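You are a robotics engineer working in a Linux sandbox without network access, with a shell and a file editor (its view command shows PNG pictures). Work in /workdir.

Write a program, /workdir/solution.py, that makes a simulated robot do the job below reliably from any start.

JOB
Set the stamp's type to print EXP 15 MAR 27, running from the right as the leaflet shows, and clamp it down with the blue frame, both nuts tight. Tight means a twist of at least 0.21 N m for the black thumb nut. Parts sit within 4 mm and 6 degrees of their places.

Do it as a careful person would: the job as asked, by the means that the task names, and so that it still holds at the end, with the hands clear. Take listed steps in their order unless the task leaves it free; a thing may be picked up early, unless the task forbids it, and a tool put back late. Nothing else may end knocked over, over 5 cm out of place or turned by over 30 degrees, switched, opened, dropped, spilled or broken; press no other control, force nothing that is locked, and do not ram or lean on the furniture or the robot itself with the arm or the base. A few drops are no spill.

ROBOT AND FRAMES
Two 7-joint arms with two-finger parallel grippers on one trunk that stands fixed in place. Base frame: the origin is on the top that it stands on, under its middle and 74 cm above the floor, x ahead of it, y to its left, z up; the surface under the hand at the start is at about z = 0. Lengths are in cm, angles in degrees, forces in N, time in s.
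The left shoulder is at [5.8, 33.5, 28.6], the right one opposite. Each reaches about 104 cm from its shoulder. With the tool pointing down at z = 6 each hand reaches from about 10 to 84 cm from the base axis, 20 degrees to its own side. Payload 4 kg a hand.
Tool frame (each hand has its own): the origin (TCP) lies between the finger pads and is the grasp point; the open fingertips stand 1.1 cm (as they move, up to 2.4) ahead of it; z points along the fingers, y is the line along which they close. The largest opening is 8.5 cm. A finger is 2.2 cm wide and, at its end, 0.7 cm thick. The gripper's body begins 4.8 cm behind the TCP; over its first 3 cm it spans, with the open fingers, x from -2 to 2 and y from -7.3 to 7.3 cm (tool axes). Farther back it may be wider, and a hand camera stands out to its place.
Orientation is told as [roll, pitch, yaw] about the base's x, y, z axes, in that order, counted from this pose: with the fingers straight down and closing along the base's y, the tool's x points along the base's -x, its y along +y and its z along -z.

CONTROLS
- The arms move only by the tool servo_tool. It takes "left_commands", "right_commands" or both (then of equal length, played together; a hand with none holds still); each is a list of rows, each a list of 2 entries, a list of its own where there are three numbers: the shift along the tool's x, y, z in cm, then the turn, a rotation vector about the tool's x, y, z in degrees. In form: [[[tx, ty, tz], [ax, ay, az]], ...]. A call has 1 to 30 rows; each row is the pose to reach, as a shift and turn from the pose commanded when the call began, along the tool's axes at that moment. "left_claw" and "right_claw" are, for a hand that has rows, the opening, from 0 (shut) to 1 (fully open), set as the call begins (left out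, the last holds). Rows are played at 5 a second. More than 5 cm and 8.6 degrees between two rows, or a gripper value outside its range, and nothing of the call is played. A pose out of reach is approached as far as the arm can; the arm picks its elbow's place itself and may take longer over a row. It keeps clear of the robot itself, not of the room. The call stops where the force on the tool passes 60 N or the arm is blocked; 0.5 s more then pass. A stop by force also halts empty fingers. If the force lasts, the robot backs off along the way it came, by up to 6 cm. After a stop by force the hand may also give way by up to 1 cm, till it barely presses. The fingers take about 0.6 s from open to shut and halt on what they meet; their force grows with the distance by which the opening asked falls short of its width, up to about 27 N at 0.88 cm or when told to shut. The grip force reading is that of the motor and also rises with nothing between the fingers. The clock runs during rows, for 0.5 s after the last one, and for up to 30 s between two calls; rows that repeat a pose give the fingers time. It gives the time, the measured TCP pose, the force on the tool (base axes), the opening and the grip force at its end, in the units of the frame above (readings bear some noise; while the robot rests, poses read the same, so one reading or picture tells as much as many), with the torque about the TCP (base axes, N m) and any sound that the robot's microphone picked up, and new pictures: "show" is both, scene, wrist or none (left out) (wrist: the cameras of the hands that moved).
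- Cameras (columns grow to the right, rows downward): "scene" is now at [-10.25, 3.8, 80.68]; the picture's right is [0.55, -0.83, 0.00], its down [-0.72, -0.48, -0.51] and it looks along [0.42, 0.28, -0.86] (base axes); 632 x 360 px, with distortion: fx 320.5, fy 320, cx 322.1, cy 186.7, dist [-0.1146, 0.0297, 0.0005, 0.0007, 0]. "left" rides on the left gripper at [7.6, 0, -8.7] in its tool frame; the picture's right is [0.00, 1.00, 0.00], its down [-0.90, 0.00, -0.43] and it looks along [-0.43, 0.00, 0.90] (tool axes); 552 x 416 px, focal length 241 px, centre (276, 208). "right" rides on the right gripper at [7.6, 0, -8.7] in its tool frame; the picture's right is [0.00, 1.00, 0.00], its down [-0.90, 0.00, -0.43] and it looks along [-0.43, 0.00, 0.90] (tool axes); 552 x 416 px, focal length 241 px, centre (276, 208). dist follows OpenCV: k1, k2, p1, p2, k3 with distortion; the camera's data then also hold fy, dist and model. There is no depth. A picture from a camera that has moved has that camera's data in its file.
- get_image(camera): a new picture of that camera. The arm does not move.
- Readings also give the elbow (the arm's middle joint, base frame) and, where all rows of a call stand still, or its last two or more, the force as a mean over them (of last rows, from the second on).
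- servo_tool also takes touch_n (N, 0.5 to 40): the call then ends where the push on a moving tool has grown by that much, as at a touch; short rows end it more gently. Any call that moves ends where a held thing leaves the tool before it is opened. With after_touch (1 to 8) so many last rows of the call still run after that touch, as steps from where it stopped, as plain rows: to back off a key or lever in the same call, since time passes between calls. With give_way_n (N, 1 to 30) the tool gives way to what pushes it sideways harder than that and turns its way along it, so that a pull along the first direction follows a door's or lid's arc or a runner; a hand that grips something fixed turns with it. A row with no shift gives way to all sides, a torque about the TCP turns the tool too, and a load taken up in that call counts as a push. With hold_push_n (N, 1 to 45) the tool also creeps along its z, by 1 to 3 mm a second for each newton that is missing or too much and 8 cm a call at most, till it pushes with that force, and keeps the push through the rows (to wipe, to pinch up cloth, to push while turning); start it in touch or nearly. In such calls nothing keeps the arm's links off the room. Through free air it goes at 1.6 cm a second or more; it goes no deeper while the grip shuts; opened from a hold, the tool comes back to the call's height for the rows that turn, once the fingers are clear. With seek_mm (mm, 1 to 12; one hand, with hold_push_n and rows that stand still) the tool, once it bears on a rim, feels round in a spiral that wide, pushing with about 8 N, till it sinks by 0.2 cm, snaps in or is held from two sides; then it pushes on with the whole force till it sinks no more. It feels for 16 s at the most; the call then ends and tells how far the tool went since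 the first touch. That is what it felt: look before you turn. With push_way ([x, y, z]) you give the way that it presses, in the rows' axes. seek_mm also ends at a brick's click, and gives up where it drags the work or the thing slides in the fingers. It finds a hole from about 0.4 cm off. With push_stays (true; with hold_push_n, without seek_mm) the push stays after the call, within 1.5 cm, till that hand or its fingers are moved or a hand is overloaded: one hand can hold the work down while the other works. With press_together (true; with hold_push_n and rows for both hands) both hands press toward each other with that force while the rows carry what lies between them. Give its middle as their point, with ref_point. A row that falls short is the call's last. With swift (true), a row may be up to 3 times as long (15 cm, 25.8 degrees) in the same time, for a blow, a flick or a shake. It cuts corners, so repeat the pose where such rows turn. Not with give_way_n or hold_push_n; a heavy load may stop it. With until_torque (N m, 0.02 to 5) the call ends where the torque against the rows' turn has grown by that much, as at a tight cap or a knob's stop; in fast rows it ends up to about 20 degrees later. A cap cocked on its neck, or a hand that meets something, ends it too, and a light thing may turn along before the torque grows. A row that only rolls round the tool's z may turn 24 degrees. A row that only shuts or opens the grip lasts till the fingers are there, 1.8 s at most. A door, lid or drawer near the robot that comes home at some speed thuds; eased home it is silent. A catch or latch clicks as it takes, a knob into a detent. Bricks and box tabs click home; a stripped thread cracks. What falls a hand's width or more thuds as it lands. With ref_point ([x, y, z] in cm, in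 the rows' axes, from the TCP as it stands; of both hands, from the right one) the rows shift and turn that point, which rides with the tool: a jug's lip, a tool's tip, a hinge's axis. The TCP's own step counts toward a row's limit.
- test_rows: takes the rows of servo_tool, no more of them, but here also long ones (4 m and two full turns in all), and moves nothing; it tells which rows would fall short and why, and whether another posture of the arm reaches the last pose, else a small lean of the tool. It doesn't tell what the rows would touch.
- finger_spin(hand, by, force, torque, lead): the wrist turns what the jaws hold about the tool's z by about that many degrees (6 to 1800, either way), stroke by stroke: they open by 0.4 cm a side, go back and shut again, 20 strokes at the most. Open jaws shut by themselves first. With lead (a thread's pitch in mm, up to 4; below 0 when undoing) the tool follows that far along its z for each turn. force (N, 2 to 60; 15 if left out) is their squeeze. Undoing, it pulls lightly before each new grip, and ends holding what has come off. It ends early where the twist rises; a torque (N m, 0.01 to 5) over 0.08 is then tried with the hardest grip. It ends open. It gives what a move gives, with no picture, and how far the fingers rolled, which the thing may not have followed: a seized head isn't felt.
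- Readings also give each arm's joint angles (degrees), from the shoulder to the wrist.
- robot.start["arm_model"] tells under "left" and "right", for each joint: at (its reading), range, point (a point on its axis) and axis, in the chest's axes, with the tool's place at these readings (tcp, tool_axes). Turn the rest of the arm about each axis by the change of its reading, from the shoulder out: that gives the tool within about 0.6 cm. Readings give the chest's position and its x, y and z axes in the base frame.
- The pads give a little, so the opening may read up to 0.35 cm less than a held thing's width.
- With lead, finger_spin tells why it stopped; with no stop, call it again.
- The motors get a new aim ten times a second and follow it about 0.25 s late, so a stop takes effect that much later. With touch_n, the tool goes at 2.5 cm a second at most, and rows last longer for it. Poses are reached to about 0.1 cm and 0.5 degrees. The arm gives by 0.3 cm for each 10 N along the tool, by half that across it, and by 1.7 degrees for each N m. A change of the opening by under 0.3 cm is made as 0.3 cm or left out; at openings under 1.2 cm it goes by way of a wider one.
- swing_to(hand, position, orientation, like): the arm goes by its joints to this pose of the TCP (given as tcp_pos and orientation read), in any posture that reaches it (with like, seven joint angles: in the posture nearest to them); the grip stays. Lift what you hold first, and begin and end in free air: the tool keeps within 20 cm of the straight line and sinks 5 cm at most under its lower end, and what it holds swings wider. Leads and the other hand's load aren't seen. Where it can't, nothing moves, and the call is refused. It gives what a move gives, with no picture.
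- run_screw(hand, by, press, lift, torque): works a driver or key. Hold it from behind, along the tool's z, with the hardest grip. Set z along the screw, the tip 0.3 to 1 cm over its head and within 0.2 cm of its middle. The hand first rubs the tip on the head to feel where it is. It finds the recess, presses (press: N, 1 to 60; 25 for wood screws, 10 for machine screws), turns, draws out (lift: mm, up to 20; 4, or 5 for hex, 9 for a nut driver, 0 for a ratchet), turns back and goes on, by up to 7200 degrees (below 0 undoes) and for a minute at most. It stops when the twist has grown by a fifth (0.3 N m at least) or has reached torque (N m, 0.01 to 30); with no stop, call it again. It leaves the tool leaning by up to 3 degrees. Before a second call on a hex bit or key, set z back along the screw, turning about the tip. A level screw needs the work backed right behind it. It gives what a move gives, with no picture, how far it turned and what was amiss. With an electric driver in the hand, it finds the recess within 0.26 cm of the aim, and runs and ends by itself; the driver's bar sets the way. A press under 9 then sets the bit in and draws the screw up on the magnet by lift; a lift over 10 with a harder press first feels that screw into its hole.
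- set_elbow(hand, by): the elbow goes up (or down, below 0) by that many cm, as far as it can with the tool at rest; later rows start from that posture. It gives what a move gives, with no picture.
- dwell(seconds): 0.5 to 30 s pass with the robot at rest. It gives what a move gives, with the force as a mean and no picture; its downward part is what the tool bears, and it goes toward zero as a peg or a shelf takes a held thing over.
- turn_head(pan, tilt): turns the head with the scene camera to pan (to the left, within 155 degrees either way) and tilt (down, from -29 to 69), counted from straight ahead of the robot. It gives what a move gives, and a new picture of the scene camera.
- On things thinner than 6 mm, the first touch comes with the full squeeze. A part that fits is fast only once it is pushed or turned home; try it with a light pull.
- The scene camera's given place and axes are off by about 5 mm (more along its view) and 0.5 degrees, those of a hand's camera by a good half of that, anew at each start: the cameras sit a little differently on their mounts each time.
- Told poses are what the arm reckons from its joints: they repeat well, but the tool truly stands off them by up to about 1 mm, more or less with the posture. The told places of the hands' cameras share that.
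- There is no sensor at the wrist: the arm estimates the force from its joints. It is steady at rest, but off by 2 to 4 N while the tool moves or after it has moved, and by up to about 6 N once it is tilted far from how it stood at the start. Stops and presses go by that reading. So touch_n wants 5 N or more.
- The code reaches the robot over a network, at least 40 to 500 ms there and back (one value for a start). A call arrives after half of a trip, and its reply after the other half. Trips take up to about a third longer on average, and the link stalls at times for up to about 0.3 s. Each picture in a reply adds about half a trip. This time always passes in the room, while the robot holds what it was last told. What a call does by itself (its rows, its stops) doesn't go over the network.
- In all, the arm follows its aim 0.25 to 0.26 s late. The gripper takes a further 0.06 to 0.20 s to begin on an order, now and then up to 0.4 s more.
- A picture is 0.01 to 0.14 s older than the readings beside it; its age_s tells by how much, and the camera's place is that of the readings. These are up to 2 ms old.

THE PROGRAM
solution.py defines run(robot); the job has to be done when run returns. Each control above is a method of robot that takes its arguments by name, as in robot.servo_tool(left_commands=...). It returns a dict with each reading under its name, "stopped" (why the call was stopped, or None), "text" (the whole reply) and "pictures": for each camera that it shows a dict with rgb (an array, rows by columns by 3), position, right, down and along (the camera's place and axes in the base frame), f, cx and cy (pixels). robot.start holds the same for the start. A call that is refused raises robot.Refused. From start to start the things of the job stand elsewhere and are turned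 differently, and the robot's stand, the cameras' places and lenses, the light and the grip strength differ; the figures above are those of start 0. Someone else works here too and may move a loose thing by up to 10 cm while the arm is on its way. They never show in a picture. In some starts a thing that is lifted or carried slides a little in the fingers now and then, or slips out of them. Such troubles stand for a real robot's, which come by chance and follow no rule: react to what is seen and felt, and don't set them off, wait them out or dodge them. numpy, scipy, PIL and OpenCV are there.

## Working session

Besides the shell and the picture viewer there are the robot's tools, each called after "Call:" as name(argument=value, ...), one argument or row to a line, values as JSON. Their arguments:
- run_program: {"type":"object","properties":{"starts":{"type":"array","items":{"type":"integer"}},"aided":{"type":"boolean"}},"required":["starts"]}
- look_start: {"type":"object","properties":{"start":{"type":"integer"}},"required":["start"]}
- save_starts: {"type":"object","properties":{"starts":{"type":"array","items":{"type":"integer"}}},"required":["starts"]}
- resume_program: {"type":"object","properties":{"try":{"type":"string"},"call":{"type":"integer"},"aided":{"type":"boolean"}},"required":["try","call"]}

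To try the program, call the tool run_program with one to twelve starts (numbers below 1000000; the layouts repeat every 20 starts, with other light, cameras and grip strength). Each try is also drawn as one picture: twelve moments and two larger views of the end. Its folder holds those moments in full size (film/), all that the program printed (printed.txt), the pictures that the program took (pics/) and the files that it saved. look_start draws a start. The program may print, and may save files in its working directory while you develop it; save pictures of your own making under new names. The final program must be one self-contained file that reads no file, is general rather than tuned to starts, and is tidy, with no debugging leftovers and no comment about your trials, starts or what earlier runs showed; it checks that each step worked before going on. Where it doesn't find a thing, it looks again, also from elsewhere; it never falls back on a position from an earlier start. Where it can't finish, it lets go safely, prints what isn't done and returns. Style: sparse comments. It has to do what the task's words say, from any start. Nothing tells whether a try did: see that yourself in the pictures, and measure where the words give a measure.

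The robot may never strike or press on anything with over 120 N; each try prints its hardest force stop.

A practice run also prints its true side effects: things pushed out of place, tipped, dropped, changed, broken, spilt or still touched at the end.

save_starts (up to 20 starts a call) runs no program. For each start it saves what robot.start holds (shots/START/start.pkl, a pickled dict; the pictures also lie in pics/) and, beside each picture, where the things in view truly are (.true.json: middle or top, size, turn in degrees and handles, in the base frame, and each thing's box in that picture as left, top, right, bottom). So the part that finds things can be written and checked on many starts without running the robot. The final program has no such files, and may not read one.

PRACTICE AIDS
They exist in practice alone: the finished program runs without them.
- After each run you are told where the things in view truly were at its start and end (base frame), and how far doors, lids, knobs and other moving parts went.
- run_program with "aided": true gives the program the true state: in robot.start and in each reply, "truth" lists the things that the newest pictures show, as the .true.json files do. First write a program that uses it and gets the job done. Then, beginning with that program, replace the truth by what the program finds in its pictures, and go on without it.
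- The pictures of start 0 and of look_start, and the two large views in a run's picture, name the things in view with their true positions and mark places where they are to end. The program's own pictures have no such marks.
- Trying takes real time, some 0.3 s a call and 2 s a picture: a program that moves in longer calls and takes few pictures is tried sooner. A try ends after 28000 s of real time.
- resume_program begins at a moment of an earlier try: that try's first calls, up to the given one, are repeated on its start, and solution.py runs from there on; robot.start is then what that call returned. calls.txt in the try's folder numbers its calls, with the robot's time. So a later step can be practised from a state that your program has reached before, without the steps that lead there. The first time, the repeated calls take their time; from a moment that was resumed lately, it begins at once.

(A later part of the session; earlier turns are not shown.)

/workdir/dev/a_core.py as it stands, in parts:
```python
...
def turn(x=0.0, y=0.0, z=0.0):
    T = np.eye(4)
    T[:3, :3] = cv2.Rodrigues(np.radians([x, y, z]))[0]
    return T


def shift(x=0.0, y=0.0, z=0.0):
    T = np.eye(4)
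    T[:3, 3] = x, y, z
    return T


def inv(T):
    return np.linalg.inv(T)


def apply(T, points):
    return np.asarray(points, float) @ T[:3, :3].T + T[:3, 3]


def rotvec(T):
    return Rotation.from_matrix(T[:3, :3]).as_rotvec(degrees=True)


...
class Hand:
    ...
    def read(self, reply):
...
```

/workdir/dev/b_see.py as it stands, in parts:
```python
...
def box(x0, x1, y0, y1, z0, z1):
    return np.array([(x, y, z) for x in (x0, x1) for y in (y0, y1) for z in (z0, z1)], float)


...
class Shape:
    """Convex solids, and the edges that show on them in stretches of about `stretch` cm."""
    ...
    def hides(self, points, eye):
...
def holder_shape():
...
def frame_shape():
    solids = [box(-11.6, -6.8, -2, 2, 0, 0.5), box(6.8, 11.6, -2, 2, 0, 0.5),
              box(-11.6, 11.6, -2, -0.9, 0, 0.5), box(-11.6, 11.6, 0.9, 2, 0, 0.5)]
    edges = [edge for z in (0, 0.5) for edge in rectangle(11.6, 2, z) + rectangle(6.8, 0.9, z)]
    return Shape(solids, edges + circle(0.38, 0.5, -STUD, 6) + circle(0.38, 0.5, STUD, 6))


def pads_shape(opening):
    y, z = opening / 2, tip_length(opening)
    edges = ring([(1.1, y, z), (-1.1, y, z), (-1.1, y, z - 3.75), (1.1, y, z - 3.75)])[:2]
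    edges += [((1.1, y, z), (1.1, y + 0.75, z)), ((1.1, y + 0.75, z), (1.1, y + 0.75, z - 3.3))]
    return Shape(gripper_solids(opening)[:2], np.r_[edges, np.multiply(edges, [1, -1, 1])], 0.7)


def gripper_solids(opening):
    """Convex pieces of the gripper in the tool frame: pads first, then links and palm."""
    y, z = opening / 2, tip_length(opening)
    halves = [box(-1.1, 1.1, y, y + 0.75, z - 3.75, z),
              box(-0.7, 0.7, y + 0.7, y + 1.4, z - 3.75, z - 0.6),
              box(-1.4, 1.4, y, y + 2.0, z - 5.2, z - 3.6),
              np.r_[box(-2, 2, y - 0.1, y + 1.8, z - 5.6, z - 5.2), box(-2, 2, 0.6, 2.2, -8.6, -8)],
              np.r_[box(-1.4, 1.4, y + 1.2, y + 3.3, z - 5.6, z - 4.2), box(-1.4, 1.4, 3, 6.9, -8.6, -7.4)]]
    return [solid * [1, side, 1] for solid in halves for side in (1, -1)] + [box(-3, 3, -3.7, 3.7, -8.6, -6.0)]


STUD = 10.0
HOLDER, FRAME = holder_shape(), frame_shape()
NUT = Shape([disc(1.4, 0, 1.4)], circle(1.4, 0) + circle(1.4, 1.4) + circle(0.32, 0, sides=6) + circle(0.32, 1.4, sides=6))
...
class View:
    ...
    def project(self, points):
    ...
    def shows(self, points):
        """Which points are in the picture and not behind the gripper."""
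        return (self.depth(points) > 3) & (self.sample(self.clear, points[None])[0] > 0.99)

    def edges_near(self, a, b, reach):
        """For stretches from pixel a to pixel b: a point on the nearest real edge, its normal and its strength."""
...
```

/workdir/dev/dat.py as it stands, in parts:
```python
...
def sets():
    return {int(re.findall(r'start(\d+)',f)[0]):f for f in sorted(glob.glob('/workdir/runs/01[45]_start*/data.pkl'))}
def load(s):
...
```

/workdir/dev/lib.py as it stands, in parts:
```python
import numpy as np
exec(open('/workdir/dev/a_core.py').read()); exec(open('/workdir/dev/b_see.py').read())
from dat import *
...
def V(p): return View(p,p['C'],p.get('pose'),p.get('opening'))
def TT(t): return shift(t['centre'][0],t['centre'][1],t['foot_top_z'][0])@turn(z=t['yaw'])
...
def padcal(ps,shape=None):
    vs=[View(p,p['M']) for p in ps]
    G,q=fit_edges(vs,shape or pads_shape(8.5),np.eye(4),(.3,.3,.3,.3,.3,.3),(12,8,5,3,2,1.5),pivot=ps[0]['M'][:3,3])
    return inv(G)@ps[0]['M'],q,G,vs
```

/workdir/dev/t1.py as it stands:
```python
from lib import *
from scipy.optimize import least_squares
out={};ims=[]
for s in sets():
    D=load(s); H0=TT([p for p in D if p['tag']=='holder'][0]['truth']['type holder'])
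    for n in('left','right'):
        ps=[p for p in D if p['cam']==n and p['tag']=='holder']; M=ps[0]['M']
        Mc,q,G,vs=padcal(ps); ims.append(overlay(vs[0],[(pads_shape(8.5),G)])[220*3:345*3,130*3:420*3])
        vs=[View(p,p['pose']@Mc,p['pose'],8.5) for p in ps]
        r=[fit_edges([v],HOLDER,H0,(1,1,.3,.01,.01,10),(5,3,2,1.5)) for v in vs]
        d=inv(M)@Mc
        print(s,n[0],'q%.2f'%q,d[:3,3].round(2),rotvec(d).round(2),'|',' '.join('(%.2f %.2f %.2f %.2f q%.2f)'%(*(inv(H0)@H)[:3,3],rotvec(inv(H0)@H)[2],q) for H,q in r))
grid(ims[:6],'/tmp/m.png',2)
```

View /tmp/m.png

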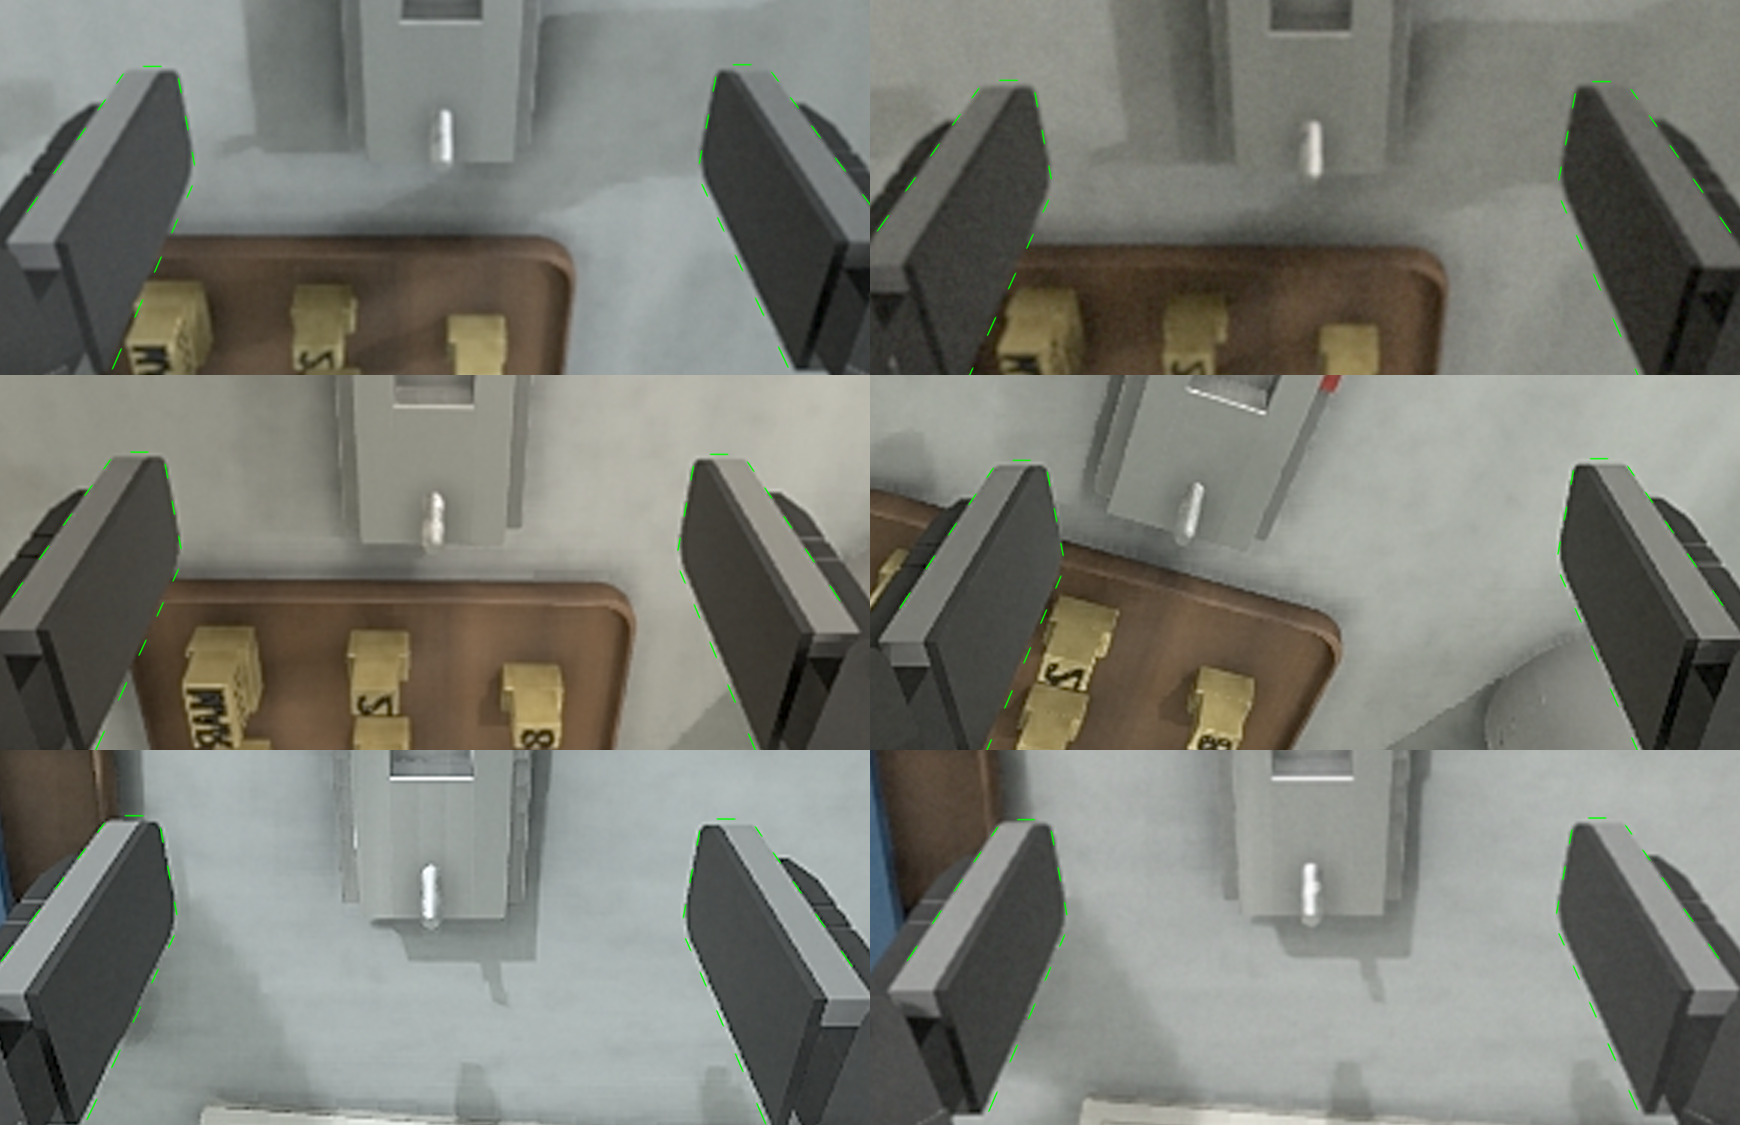

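```bash
cd /workdir/dev; cat > t2.py <<'E'
from lib import *
from scipy.optimize import least_squares
from scipy.sparse import lil_matrix
names='xa xb zt yi sl yo xp zp yp'.split(); g=np.array([1.1,-1.1,1.05,4.25,0,5.0,3,-6.2,2.7])
def gedges(g):
    xa,xb,zt,yi,sl,yo,xp,zp,yp=g
    E=[]
    def add(a,b,n):
        a,b=np.array(a),np.array(b)
        for k in range(n): E.append([a+(b-a)*(k+.12)/n,a+(b-a)*(k+.88)/n])
    add((xa-.1,yi,zt),(xb+.1,yi,zt),3); add((xb,yi,zt-.1),(xb,yi+sl,zt-3.6),5)
    add((xa,yi+.05,zt),(xa,yo-.05,zt),1); add((xa,yo,zt-.1),(xa,yo+sl,zt-3.4),5)
    add((xp,yp-.1,zp),(xp,yp-1.1,zp),2); add((xp,yp,zp-.05),(xp,yp,zp-.4),1)
    E=np.array(E); return np.r_[E,E*[1,-1,1]]
G=[]
for s in sets():
    D=load(s); H0=TT([p for p in D if p['tag']=='holder'][0]['truth']['type holder'])
    for n in('left','right'):
        ps=[p for p in D if p['cam']==n and p['tag']=='holder']; M=ps[0]['M']
        if len(ps)<3 or (s,n) in((35,'right'),(27,'left')): continue
        Mc=padcal(ps)[0]; d=inv(M)@Mc
        G.append(dict(s=s,n=n,ps=ps,M=M,H0=H0,x=np.r_[d[:3,3],rotvec(d),0,0,0,0],vs=[V(p) for p in ps]))
def proj(C,X):
    l=(X-C[:3,3])@C[:3,:3]; return l[...,:2]/l[...,2:]*241.+[275.5,207.5]
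def poses(o,x): return o['M']@shift(*x[:3])@turn(*x[3:6]),o['H0']@shift(x[6],x[7],x[9])@turn(z=x[8])
for R in (5,4,3,2,1.5):
    for o in G:
        M,H=poses(o,o['x']); o['obs']=[]
        for v in o['vs']:
            v.camera=v.tool@M; e=apply(H,HOLDER.edges).reshape(-1,3)
            sh=(v.shows(e)&~HOLDER.hides(HOLDER.edges.reshape(-1,3),apply(inv(H),v.camera[:3,3]))).reshape(-1,2).all(1)
            px=v.project(e.reshape(-1,2,3)[sh]); q=proj(M,gedges(g))
            o['obs'].append((v,sh,v.edges_near(px[:,0],px[:,1],R),v.edges_near(q[:,0],q[:,1],R+1)))
    def res1(o,x,g):
        M,H=poses(o,x); r=[]; ge=gedges(g).mean(1); he=apply(H,HOLDER.edges.mean(1))
        for v,sh,(u,n,w),(u2,n2,w2) in o['obs']:
            r+=[((proj(v.tool@M,he[sh])-u)*n).sum(1)*w,((proj(M,ge)-u2)*n2).sum(1)*w2]
        return np.concatenate(r+[x[:6],[x[9]*10]])
    def res(X): return np.concatenate([res1(o,X[9+10*i:19+10*i],X[:9]) for i,o in enumerate(G)])
    X=np.concatenate([g]+[o['x'] for o in G]); L=[len(res1(o,o['x'],g)) for o in G]; S=np.zeros((sum(L),len(X)),bool); S[:,:9]=1
    for i in range(len(G)): S[sum(L[:i]):sum(L[:i+1]),9+10*i:19+10*i]=1
    r=least_squares(res,X,loss='cauchy',f_scale=R/4,max_nfev=15,jac_sparsity=S,x_scale='jac'); g=r.x[:9]
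    for i,o in enumerate(G): o['x']=r.x[9+10*i:19+10*i]
    print(R,np.median(np.abs(r.fun)).round(3),dict(zip(names,g.round(3).tolist())))
for o in G: print(o['s'],o['n'][0],o['x'].round(2))
print(np.mean([o['x'] for o in G],0))
rr=[]
for o in G:
    M,H=poses(o,o['x'])
    for v,sh,_,(u2,n2,w2) in o['obs']: rr.append(((proj(M,gedges(g).mean(1))-u2)*n2).sum(1))
print(np.median(rr,0).round(2)); print(np.std(rr,0).round(2))
E
python3 t2.py
```

```text
5 0.307 {'xa': 1.041, 'xb': -1.017, 'zt': 1.0, 'yi': 4.243, 'sl': -0.003, 'yo': 4.99, 'xp': 2.99, 'zp': -6.204, 'yp': 2.824}
4 0.269 {'xa': 0.996, 'xb': -0.995, 'zt': 0.965, 'yi': 4.219, 'sl': 0.01, 'yo': 5.006, 'xp': 2.989, 'zp': -6.207, 'yp': 2.854}
3 0.245 {'xa': 0.982, 'xb': -0.975, 'zt': 0.954, 'yi': 4.21, 'sl': 0.012, 'yo': 5.017, 'xp': 2.992, 'zp': -6.208, 'yp': 2.862}
2 0.237 {'xa': 0.978, 'xb': -0.964, 'zt': 0.949, 'yi': 4.207, 'sl': 0.009, 'yo': 5.022, 'xp': 2.993, 'zp': -6.206, 'yp': 2.862}
1.5 0.228 {'xa': 0.977, 'xb': -0.957, 'zt': 0.948, 'yi': 4.206, 'sl': 0.007, 'yo': 5.025, 'xp': 2.994, 'zp': -6.207, 'yp': 2.864}
21 l [-0.14  0.23  0.25  0.05 -0.    0.03  0.07  0.05 -0.2  -0.02]
21 r [ 0.02 -0.06  0.43 -0.02  0.05 -0.06 -0.    0.05  0.2   0.  ]
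20 l [ 0.13 -0.03  0.06 -0.05 -0.02 -0.19  0.05 -0.04 -0.11 -0.07]
20 r [-0.02 -0.16  0.15  0.08 -0.03  0.11 -0.02  0.02  0.04 -0.03]
24 l [ 0.14  0.2   0.29  0.15 -0.09 -0.43 -0.07  0.    0.37 -0.11]
27 r [-0.19 -0.13  0.29 -0.15  0.09  0.28  0.06 -0.01 -0.29 -0.02]
33 l [ 0.2  -0.14 -0.24  0.02 -0.16 -0.37 -0.01 -0.01  0.05 -0.04]
33 r [ 0.14 -0.12  0.14  0.    0.06  0.13  0.01 -0.03 -0.04 -0.07]
35 l [ 0.02 -0.15 -0.42 -0.12 -0.02 -0.04 -0.07 -0.07  0.2  -0.1 ]
36 l [-0.03 -0.24 -0.16 -0.38 -0.09 -0.05 -0.03 -0.01  0.1  -0.05]
36 r [-0.05 -0.21  0.09 -0.03  0.03  0.01 -0.05  0.03 -0.08 -0.01]
[ 0.02  -0.074  0.079 -0.041 -0.017 -0.053 -0.006 -0.001  0.022 -0.048]
[-0.1  -0.09  0.11  0.14  0.06  0.03 -0.04 -0.04 -0.06 -0.16 -0.02  0.11  0.03  0.03  0.08 -0.39 -0.11  0.1   0.1  -0.11 -0.2  -0.07  0.05  0.05  0.09  0.    0.21 -0.01
 -0.08 -0.07 -0.02 -0.11  0.53 -0.12]
[0.16 0.16 0.39 0.17 0.21 0.2  0.23 0.12 0.37 0.83 0.13 0.1  0.11 0.13 0.67 1.06 1.5  0.16 0.17 0.15 0.25 0.18 0.22 0.23 0.4  0.32 0.21 0.13 0.1  0.11 0.14 0.73 1.66
 0.75]
```

```bash
cd /workdir/dev; python3 - <<'E'
s=open('b_see.py').read()
a=s.index('def pads_shape'); b=s.index('def gripper_solids')
s=s[:a]+'''def pads_shape():
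    """The outline that the pads of the open fingers show to the hand camera."""
    outline = np.array([(0.98, 5.03, -2.4), (0.98, 5.02, 0.95), (0.98, 4.21, 0.95), (-0.96, 4.21, 0.95), (-0.96, 4.21, -2.6)])
    edges = np.stack([outline[:-1], outline[1:]], axis=1)
    return Shape([box(-0.9, 0.9, 4.3, 4.9, -2, 0.9)], np.r_[edges, edges * [1, -1, 1]], 0.55)


'''+s[b:]
s=s.replace("HOLDER, FRAME = holder_shape(), frame_shape()","HOLDER, FRAME, PADS = holder_shape(), frame_shape(), pads_shape()")
open('b_see.py','w').write(s)
E
sed -i 's/pads_shape(8.5)/PADS/g' lib.py t1.py; python3 t1.py; python3 - <<'E'
from lib import *
for s in sets():
    D=load(s)
    for n in('left','right'):
        o=[]
        for tag in('start','park','holder'):
            ps=[p for p in D if p['cam']==n and p['tag']==tag][:1]; Mc,q,_,_=padcal(ps); G=inv(Mc@inv(ps[0]['M']))
            o.append('%s q%.2f'%((apply(G,[0,0,5])-[0,0,5]).round(2),q))
        print(s,n[0],*o)
E
```

```text
21 l q0.89 [-0.16  0.25  0.23] [ 0.11  0.09 -0.  ] | (0.10 0.05 -0.02 -0.14 q0.84) (0.08 0.03 -0.06 -0.17 q0.86) (-0.04 0.06 0.04 -0.12 q0.87)
21 r q0.89 [ 0.07 -0.04  0.41] [ 0.14 -0.17  0.  ] | (0.17 0.07 0.10 0.11 q0.84) (-0.01 0.08 -0.03 0.06 q0.78) (-0.14 0.03 0.07 0.07 q0.87) (0.02 0.03 -0.04 0.07 q0.81)
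20 l q0.88 [0.14 0.01 0.03] [ 0.14 -0.05 -0.21] | (0.08 -0.03 -0.05 -0.10 q0.79) (0.04 0.01 -0.05 -0.08 q0.93) (0.03 -0.05 -0.09 -0.11 q0.84)
20 r q0.90 [-0.01 -0.15  0.13] [ 0.11 -0.01  0.15] | (-0.03 0.01 -0.01 -0.02 q0.95) (-0.01 0.00 -0.04 -0.14 q0.75) (-0.03 0.04 -0.02 -0.05 q0.78) (-0.02 0.04 -0.09 0.02 q0.81)
24 l q0.92 [0.15 0.21 0.27] [ 0.11 -0.11 -0.34] | (-0.10 -0.03 -0.11 0.24 q0.73) (-0.07 -0.01 -0.11 0.28 q0.76) (-0.05 0.01 -0.09 0.28 q0.70) (-0.07 0.04 -0.10 0.32 q0.85)
24 r q0.90 [-0.1   0.05  0.03] [-0.11  0.06  0.  ] | (-0.08 -0.01 -0.07 0.19 q0.69) (-0.05 -0.04 -0.06 0.18 q0.81)
27 l q0.44 [0.12 0.05 0.17] [ 0.15 -0.18 -0.17] | (0.12 -0.20 0.51 0.04 q0.74) (0.21 0.32 0.43 0.08 q0.88) (-0.22 0.22 0.44 0.03 q0.84)
27 r q0.91 [-0.24 -0.11  0.27] [0.04 0.24 0.14] | (0.09 -0.01 -0.01 -0.11 q0.78) (0.01 0.03 -0.06 -0.05 q0.85) (0.02 -0.02 -0.04 -0.15 q0.85) (0.08 -0.03 -0.07 -0.05 q0.73)
33 l q0.89 [ 0.21 -0.12 -0.27] [ 0.15 -0.16 -0.32] | (0.02 -0.01 -0.05 0.04 q0.78) (0.02 0.00 -0.09 -0.06 q0.77) (-0.03 0.00 -0.04 0.03 q0.83)
33 r q0.89 [ 0.11 -0.11  0.12] [0.06 0.09 0.  ] | (-0.01 -0.01 -0.05 0.09 q0.88) (0.00 -0.01 -0.08 0.10 q0.80) (-0.08 -0.06 -0.00 0.08 q0.83) (0.01 -0.02 -0.13 0.14 q0.72)
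35 l q0.87 [ 0.   -0.13 -0.46] [-0.05  0.06 -0.06] | (0.06 -0.08 -0.02 0.22 q0.72) (-0.06 -0.06 -0.07 0.23 q0.89) (-0.05 -0.06 -0.13 0.30 q0.71) (-0.08 -0.06 -0.07 0.39 q0.76)
35 r q0.38 [-0.11  0.19 -0.45] [0.17 0.33 0.37] | (0.17 0.05 0.38 0.19 q0.64) (-0.34 -0.20 0.29 0.39 q0.65) (0.19 -0.02 0.10 0.26 q0.39)
36 l q0.89 [-0.02 -0.18 -0.19] [-0.05 -0.09  0.11] | (0.05 -0.04 -0.05 -0.01 q0.82) (-0.00 0.03 -0.10 -0.12 q0.79) (-0.10 0.02 -0.07 -0.04 q0.80)
36 r q0.91 [-0.05 -0.21  0.08] [-0.06  0.05  0.  ] | (-0.03 0.02 0.04 -0.14 q0.75) (-0.06 0.01 -0.04 -0.06 q0.83) (-0.03 0.03 -0.05 -0.12 q0.84) (-0.06 0.06 -0.04 -0.00 q0.79)
21 l [ 0.31  0.12 -0.11] q0.86 [ 0.3   0.14 -0.11] q0.85 [ 0.31  0.13 -0.11] q0.80
21 r [ 0.12 -0.02 -0.4 ] q0.86 [ 0.11 -0.02 -0.4 ] q0.88 [ 0.11 -0.03 -0.4 ] q0.78
20 l [-0.01 -0.13 -0.03] q0.88 [-0.   -0.13 -0.04] q0.88 [-0.01 -0.13 -0.04] q0.83
20 r [-0.09  0.01 -0.19] q0.88 [-0.1   0.03 -0.19] q0.83 [-0.1   0.02 -0.19] q0.83
24 l [ 0.3  -0.13 -0.16] q0.86 [-0.01 -0.03  0.07] q0.31 [ 0.29 -0.13 -0.17] q0.88
24 r [0.09 0.08 0.02] q0.85 [0.08 0.09 0.01] q0.87 [0.09 0.08 0.02] q0.87
27 l [ 0.02 -0.07 -0.16] q0.45 [ 0.03 -0.04 -0.22] q0.48 [ 0.04 -0.07 -0.16] q0.33
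27 r [ 0.02  0.18 -0.29] q0.86 [ 0.01  0.19 -0.29] q0.84 [ 0.01  0.18 -0.3 ] q0.84
33 l [-0.24 -0.18  0.18] q0.82 [-0.24 -0.18  0.15] q0.81 [-0.25 -0.18  0.17] q0.82
33 r [-0.05 -0.14 -0.17] q0.85 [-0.06 -0.13 -0.15] q0.82 [-0.06 -0.13 -0.16] q0.78
35 l [-0.3  -0.01  0.38] q0.86 [-0.31 -0.01  0.36] q0.87 [-0.3  -0.02  0.37] q0.87
35 r [ 0.32 -0.16 -0.01] q0.77 [-0.03  0.07  0.53] q0.49 [-0.09  0.06  0.51] q0.41
36 l [-0.23  0.04  0.09] q0.85 [-0.23  0.04  0.09] q0.85 [-0.23  0.04  0.1 ] q0.80
36 r [-0.15  0.04 -0.15] q0.88 [-0.15  0.04 -0.15] q0.88 [-0.15  0.04 -0.15] q0.84
```

```bash
cd /workdir; ls -la . dev runs | head -100; cat dev/a_core.py
```

```text
.:
total 52
drwxr-xr-x  7 agent agent  4096 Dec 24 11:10 .
drwxr-xr-x 22 root  root   4096 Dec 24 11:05 ..
drwxr-xr-x  2 agent agent  4096 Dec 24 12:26 dev
drwxr-xr-x  2 agent agent  4096 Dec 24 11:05 pics
drwxr-xr-x 39 agent agent  4096 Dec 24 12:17 runs
drwxr-xr-x 22 agent agent  4096 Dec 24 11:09 shots
-rw-r--r--  1 agent agent 13924 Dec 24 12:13 solution.py
drwxr-xr-x  3 agent agent  4096 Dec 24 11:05 start0
-rw-r--r--  1 agent agent   694 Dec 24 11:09 t2.py
-rw-r--r--  1 agent agent   728 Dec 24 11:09 tr.py

dev:
total 140
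drwxr-xr-x 2 agent agent  4096 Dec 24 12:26 .
drwxr-xr-x 7 agent agent  4096 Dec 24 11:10 ..
-rw-r--r-- 1 agent agent  8438 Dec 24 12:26 a_core.py
-rw-r--r-- 1 agent agent 12648 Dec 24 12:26 b_see.py
-rw-r--r-- 1 agent agent  2330 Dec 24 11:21 base.py
-rw-r--r-- 1 agent agent  5146 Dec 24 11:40 c_aided.py
-rw-r--r-- 1 agent agent  3848 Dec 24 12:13 d_collect.py
-rw-r--r-- 1 agent agent  1224 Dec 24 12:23 dat.py
-rw-r--r-- 1 agent agent  1634 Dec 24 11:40 dbg.py
-rw-r--r-- 1 agent agent   693 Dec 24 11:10 e1.py
-rw-r--r-- 1 agent agent  1248 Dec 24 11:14 e2.py
-rw-r--r-- 1 agent agent  1321 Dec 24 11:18 e3.py
-rw-r--r-- 1 agent agent  1327 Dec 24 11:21 e4.py
-rw-r--r-- 1 agent agent   682 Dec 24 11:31 e5.py
-rw-r--r-- 1 agent agent  1173 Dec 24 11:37 e6.py
-rw-r--r-- 1 agent agent   905 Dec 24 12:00 e7.py
-rw-r--r-- 1 agent agent  5796 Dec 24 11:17 fit0.py
-rw-r--r-- 1 agent agent   829 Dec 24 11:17 g1.pkl
-rw-r--r-- 1 agent agent   956 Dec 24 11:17 g1.py
-rw-r--r-- 1 agent agent  1277 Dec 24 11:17 g2.py
-rw-r--r-- 1 agent agent  1173 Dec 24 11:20 g3.py
-rw-r--r-- 1 agent agent  1216 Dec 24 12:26 lib.py
-rw-r--r-- 1 agent agent   657 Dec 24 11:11 mont.py
-rw-r--r-- 1 agent agent   279 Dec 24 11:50 res.py
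-rw-r--r-- 1 agent agent   736 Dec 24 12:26 t1.py
-rw-r--r-- 1 agent agent  2866 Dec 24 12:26 t2.py
-rw-r--r-- 1 agent agent  1052 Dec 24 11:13 vis.py
-rw-r--r-- 1 agent agent  1232 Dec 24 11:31 w1.py

runs:
total 156
drwxr-xr-x 39 agent agent 4096 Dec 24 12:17 .
drwxr-xr-x  7 agent agent 4096 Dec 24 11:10 ..
drwxr-xr-x  3 agent agent 4096 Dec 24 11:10 002_start4
drwxr-xr-x  4 agent agent 4096 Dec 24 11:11 003_start0
drwxr-xr-x  4 agent agent 4096 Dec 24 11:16 004_start8
drwxr-xr-x  4 agent agent 4096 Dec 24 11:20 005_start8
drwxr-xr-x  4 agent agent 4096 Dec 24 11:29 006_start8
drwxr-xr-x  4 agent agent 4096 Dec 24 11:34 007_start8
drwxr-xr-x  4 agent agent 4096 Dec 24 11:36 008_start15
drwxr-xr-x  4 agent agent 4096 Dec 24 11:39 009_start15
drwxr-xr-x  4 agent agent 4096 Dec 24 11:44 010_start0
drwxr-xr-x  4 agent agent 4096 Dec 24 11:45 010_start1
drwxr-xr-x  4 agent agent 4096 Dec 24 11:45 010_start13
drwxr-xr-x  4 agent agent 4096 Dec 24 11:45 010_start16
drwxr-xr-x  4 agent agent 4096 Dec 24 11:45 010_start18
drwxr-xr-x  4 agent agent 4096 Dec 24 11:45 010_start2
drwxr-xr-x  4 agent agent 4096 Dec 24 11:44 010_start3
drwxr-xr-x  4 agent agent 4096 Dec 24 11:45 010_start4
drwxr-xr-x  4 agent agent 4096 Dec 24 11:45 010_start5
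drwxr-xr-x  4 agent agent 4096 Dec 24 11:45 010_start6
drwxr-xr-x  4 agent agent 4096 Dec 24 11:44 010_start7
drwxr-xr-x  4 agent agent 4096 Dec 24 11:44 010_start9
drwxr-xr-x  4 agent agent 4096 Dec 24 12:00 011_start3
drwxr-xr-x  4 agent agent 4096 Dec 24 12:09 012_start2
drwxr-xr-x  4 agent agent 4096 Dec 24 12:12 013_start20
drwxr-xr-x  4 agent agent 4096 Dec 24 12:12 013_start21
drwxr-xr-x  4 agent agent 4096 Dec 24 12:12 013_start24
drwxr-xr-x  4 agent agent 4096 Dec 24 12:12 013_start25
drwxr-xr-x  4 agent agent 4096 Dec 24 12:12 013_start27
drwxr-xr-x  4 agent agent 4096 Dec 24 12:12 013_start33
drwxr-xr-x  4 agent agent 4096 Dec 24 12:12 013_start35
drwxr-xr-x  4 agent agent 4096 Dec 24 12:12 013_start36
drwxr-xr-x  4 agent agent 4096 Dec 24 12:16 014_start21
drwxr-xr-x  4 agent agent 4096 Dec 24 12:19 015_start20
drwxr-xr-x  4 agent agent 4096 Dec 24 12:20 015_start24
drwxr-xr-x  4 agent agent 4096 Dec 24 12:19 015_start27
drwxr-xr-x  4 agent agent 4096 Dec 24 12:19 015_start33
drwxr-xr-x  4 agent agent 4096 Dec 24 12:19 015_start35
drwxr-xr-x  4 agent agent 4096 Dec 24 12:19 015_start36
"""Sets the date stamp's type, clamps it with the blue frame and tightens both nuts.

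Lengths are in cm, angles in degrees; poses are 4 x 4 matrices in the base frame.
"""
import cv2
import numpy as np
from scipy.ndimage import gaussian_filter1d
from scipy.spatial import ConvexHull
from scipy.spatial.transform import Rotation


class Failed(Exception):
    """A step can't be done."""


# ---------------------------------------------------------------- geometry

def wrap(angle):
    return (angle + 180.0) % 360.0 - 180.0


def turn(x=0.0, y=0.0, z=0.0):
    T = np.eye(4)
    T[:3, :3] = cv2.Rodrigues(np.radians([x, y, z]))[0]
    return T


def shift(x=0.0, y=0.0, z=0.0):
    T = np.eye(4)
    T[:3, 3] = x, y, z
    return T


def inv(T):
    return np.linalg.inv(T)


def apply(T, points):
    return np.asarray(points, float) @ T[:3, :3].T + T[:3, 3]


def rotvec(T):
    return Rotation.from_matrix(T[:3, :3]).as_rotvec(degrees=True)


def bearing(v):
    return np.degrees(np.arctan2(v[1], v[0]))


def gap(A, B):
    return np.linalg.norm(A[:3, 3] - B[:3, 3])


def raised(T, height):
    return shift(z=height) @ T


# ---------------------------------------------------------------- arms

DOWN = turn(x=180)
UPPER_ARM, FOREARM, WRIST_TO_TCP = 42.08, 31.43, 30.95
NEAREST, FARTHEST = 25.2, 72.0
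ROW_TIME = 0.2


def tip_length(opening):
    """How far the fingertips stand ahead of the TCP."""
    return np.sqrt(5.72 ** 2 - (opening / 2 - 0.54) ** 2) - 3.3


def lean_and_heading(T):
    axis = np.cross([0, 0, -1.0], T[:3, 2])
    size = np.linalg.norm(axis)
    lean = axis / max(size, 1e-9) * np.degrees(np.arctan2(size, -T[2, 2]))
    return lean, bearing((turn(*-lean) @ T)[:3, 0])


class Hand:
    def __init__(self, robot, name):
        self.robot, self.name = robot, name
        self.side = 1 if name == 'left' else -1
        axis = robot.start['arm_model'][name]['point'][0]
        self.shoulder = np.add(robot.start['chest position'], [axis[0], axis[1], 0])
        self.mount = None
        self.parked = False
        self.read(robot.start)
        self.aim = self.pose

    def read(self, reply):
        angles = reply[self.name + '_orientation']
        self.pose = shift(*reply[self.name + '_tcp_pos'])
        self.pose[:3, :3] = Rotation.from_euler('xyz', angles, degrees=True).as_matrix() @ np.diag([-1, 1, -1])
        self.opening = reply[self.name + '_opening']
        self.force = np.array(reply[self.name + '_contact_force'])
        self.stopped = reply['stopped']
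        return reply

    def reach(self, T):
        return T[:3, 3] - WRIST_TO_TCP * T[:3, 2] - self.shoulder

    def posture(self, T):
        """Joint angles for this tool pose with the elbow straight up."""
        w = self.reach(T)
        d, a, b = np.linalg.norm(w), UPPER_ARM, FOREARM
        bend = 180 - np.degrees(np.arccos(np.clip((a * a + b * b - d * d) / (2 * a * b), -1, 1)))
        lift = np.degrees(np.arccos(w[2] / d) - np.arccos(np.clip((a * a + d * d - b * b) / (2 * a * d), -1, 1)))
        W = inv(turn(z=bearing(w)) @ turn(y=lift + bend)) @ T
        twist, pitch = bearing(W[:2, 2]), np.degrees(np.arccos(np.clip(W[2, 2], -1, 1)))
        roll = wrap(bearing([-W[2, 0], W[2, 1]]) - 180)
        return [-self.side * bearing(w), lift, 0.0, bend, self.side * twist, pitch, self.side * roll]

    def strain(self, T):
        """A cost that grows toward the arm's limits; infinite beyond them."""
        d, q = np.linalg.norm(self.reach(T)), self.posture(T)
        if not NEAREST <= d <= FARTHEST or abs(q[6]) > 160 or not 8 < q[5] < 112 or abs(q[4]) > 110:
            return np.inf
        return max(0, d - 69.5) + max(0, 27 - d) + abs(q[6]) / 60

    def between(self, A, B, fractions):
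        """Poses on the way from A to B that keep the wrist within its ranges."""
        (lean_a, head_a), (lean_b, head_b) = lean_and_heading(A), lean_and_heading(B)
        az_a, az_b = bearing(self.reach(A)), bearing(self.reach(B))
        sweep = wrap(head_b - az_b) - wrap(head_a - az_a) + az_b - az_a
        if abs(wrap(sweep)) < 30:
            sweep = wrap(sweep)
        nearest = min(NEAREST + 0.5, np.linalg.norm(self.reach(A)), np.linalg.norm(self.reach(B)))
        poses = []
        for s in fractions:
            T = shift(*(A[:3, 3] * (1 - s) + B[:3, 3] * s))
            T = T @ turn(*(lean_a * (1 - s) + lean_b * s)) @ turn(z=head_a + sweep * s) @ DOWN
            w = self.reach(T)
            if np.linalg.norm(w) < nearest:
                T[:2, 3] += w[:2] * (np.sqrt(nearest ** 2 - w[2] ** 2) / np.linalg.norm(w[:2]) - 1)
            poses.append(T)
        return poses

    def path(self, A, B, speed, eased):
        probe = self.between(A, B, np.linspace(0, 1, 9))
        steps = [inv(P) @ Q for P, Q in zip(probe, probe[1:])]
        rows = 8 * max(max(np.linalg.norm(S[:3, 3]) / (speed * ROW_TIME), np.linalg.norm(rotvec(S)) / 7.5)
                       for S in steps)
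        count = int(np.ceil(rows * (1.3 if eased else 1.0) + 1e-6))
        s = np.arange(1, count + 1) / count
        return self.between(A, B, s - 0.045 * np.sin(2 * np.pi * s) if eased else s)

    def rows(self, poses):
        steps = [inv(self.aim) @ T for T in poses]
        return [[S[:3, 3].tolist(), rotvec(S).tolist()] for S in steps]

    def play(self, poses, opening=None, **options):
        """Plays the poses as rows; tells whether they ran to the end."""
        self.parked = False
        if opening is not None:
            options[self.name + '_claw'] = float(np.clip(opening / 8.5, 0, 1))
        for k in range(0, len(poses), 22):
            part = poses[k:k + 22]
            reply = self.read(self.robot.servo_tool(**{self.name + '_commands': self.rows(part)}, **options))
            if self.stopped or gap(self.pose, part[-1]) > 1.0 or 'out of reach' in reply['text']:
                self.aim = self.pose
                return False
            self.aim = part[-1]
        return True

    def move(self, *goals, speed=20.0, hold=1, **options):
        poses = []
        for A, B in zip((self.aim,) + goals, goals):
            poses += self.path(A, B, speed, eased=speed > 5)
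        return self.play(poses + [goals[-1]] * hold, **options) and gap(self.pose, goals[-1]) < 0.6

    def grip(self, opening):
        return self.play([self.aim] * 2, opening)

    def trim(self, goal, within=0.06):
        """Takes out what the arm stands off the goal, sideways first of all."""
        for _ in range(2):
            error = goal[:3, 3] - self.pose[:3, 3]
            if np.abs(error * [1, 1, 0.5]).max() < within and np.linalg.norm(rotvec(inv(self.pose) @ goal)) < 0.6:
                break
            if not self.play([self.aim @ inv(self.pose) @ goal] * 2):
                return False
        self.aim = goal
        return gap(self.pose, goal) < 0.3

    def feel(self, goal, force=6.0, speed=1.0):
        """Creeps toward the goal; tells whether something was met on the way."""
        return not self.play(self.path(self.aim, goal, speed, eased=False), touch_n=force)

    def can_follow(self, goals):
        poses = [T for A, B in zip([self.aim] + goals, goals) for T in self.between(A, B, [0.34, 0.67, 1.0])]
        reply = self.robot.test_rows(**{self.name + '_commands': self.rows(poses)})
        return 'would fall short' not in reply['text']

    def swing(self, T):
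        angles = Rotation.from_matrix(T[:3, :3] @ np.diag([-1, 1, -1])).as_euler('xyz', degrees=True)
        try:
            self.read(self.robot.swing_to(hand=self.name, position=T[:3, 3].tolist(), orientation=angles.tolist(),
                                          like=[float(q) for q in self.posture(T)]))
        except self.robot.Refused:
            return False
        self.parked = False
        self.aim = self.pose
        return not self.stopped and gap(self.pose, T) < 1.0

    def park(self):
        """Folds the arm up over its own base, clear of the work and the other arm."""
        if self.parked:
            return
        high = raised(self.aim, max(0, 20 - self.aim[2, 3]))
        if high[0, 3] > 40:
            high = raised(high, max(0, 36 - high[2, 3]))
            self.move(high)
            high = shift(x=40 - high[0, 3]) @ high
        if gap(high, self.aim) > 0.1:
            self.move(high)
        rest = shift(*self.shoulder) @ turn(z=-10) @ shift(32, 0, 33) @ DOWN @ turn(y=30)
        self.parked = self.swing(rest) or self.move(rest)
```

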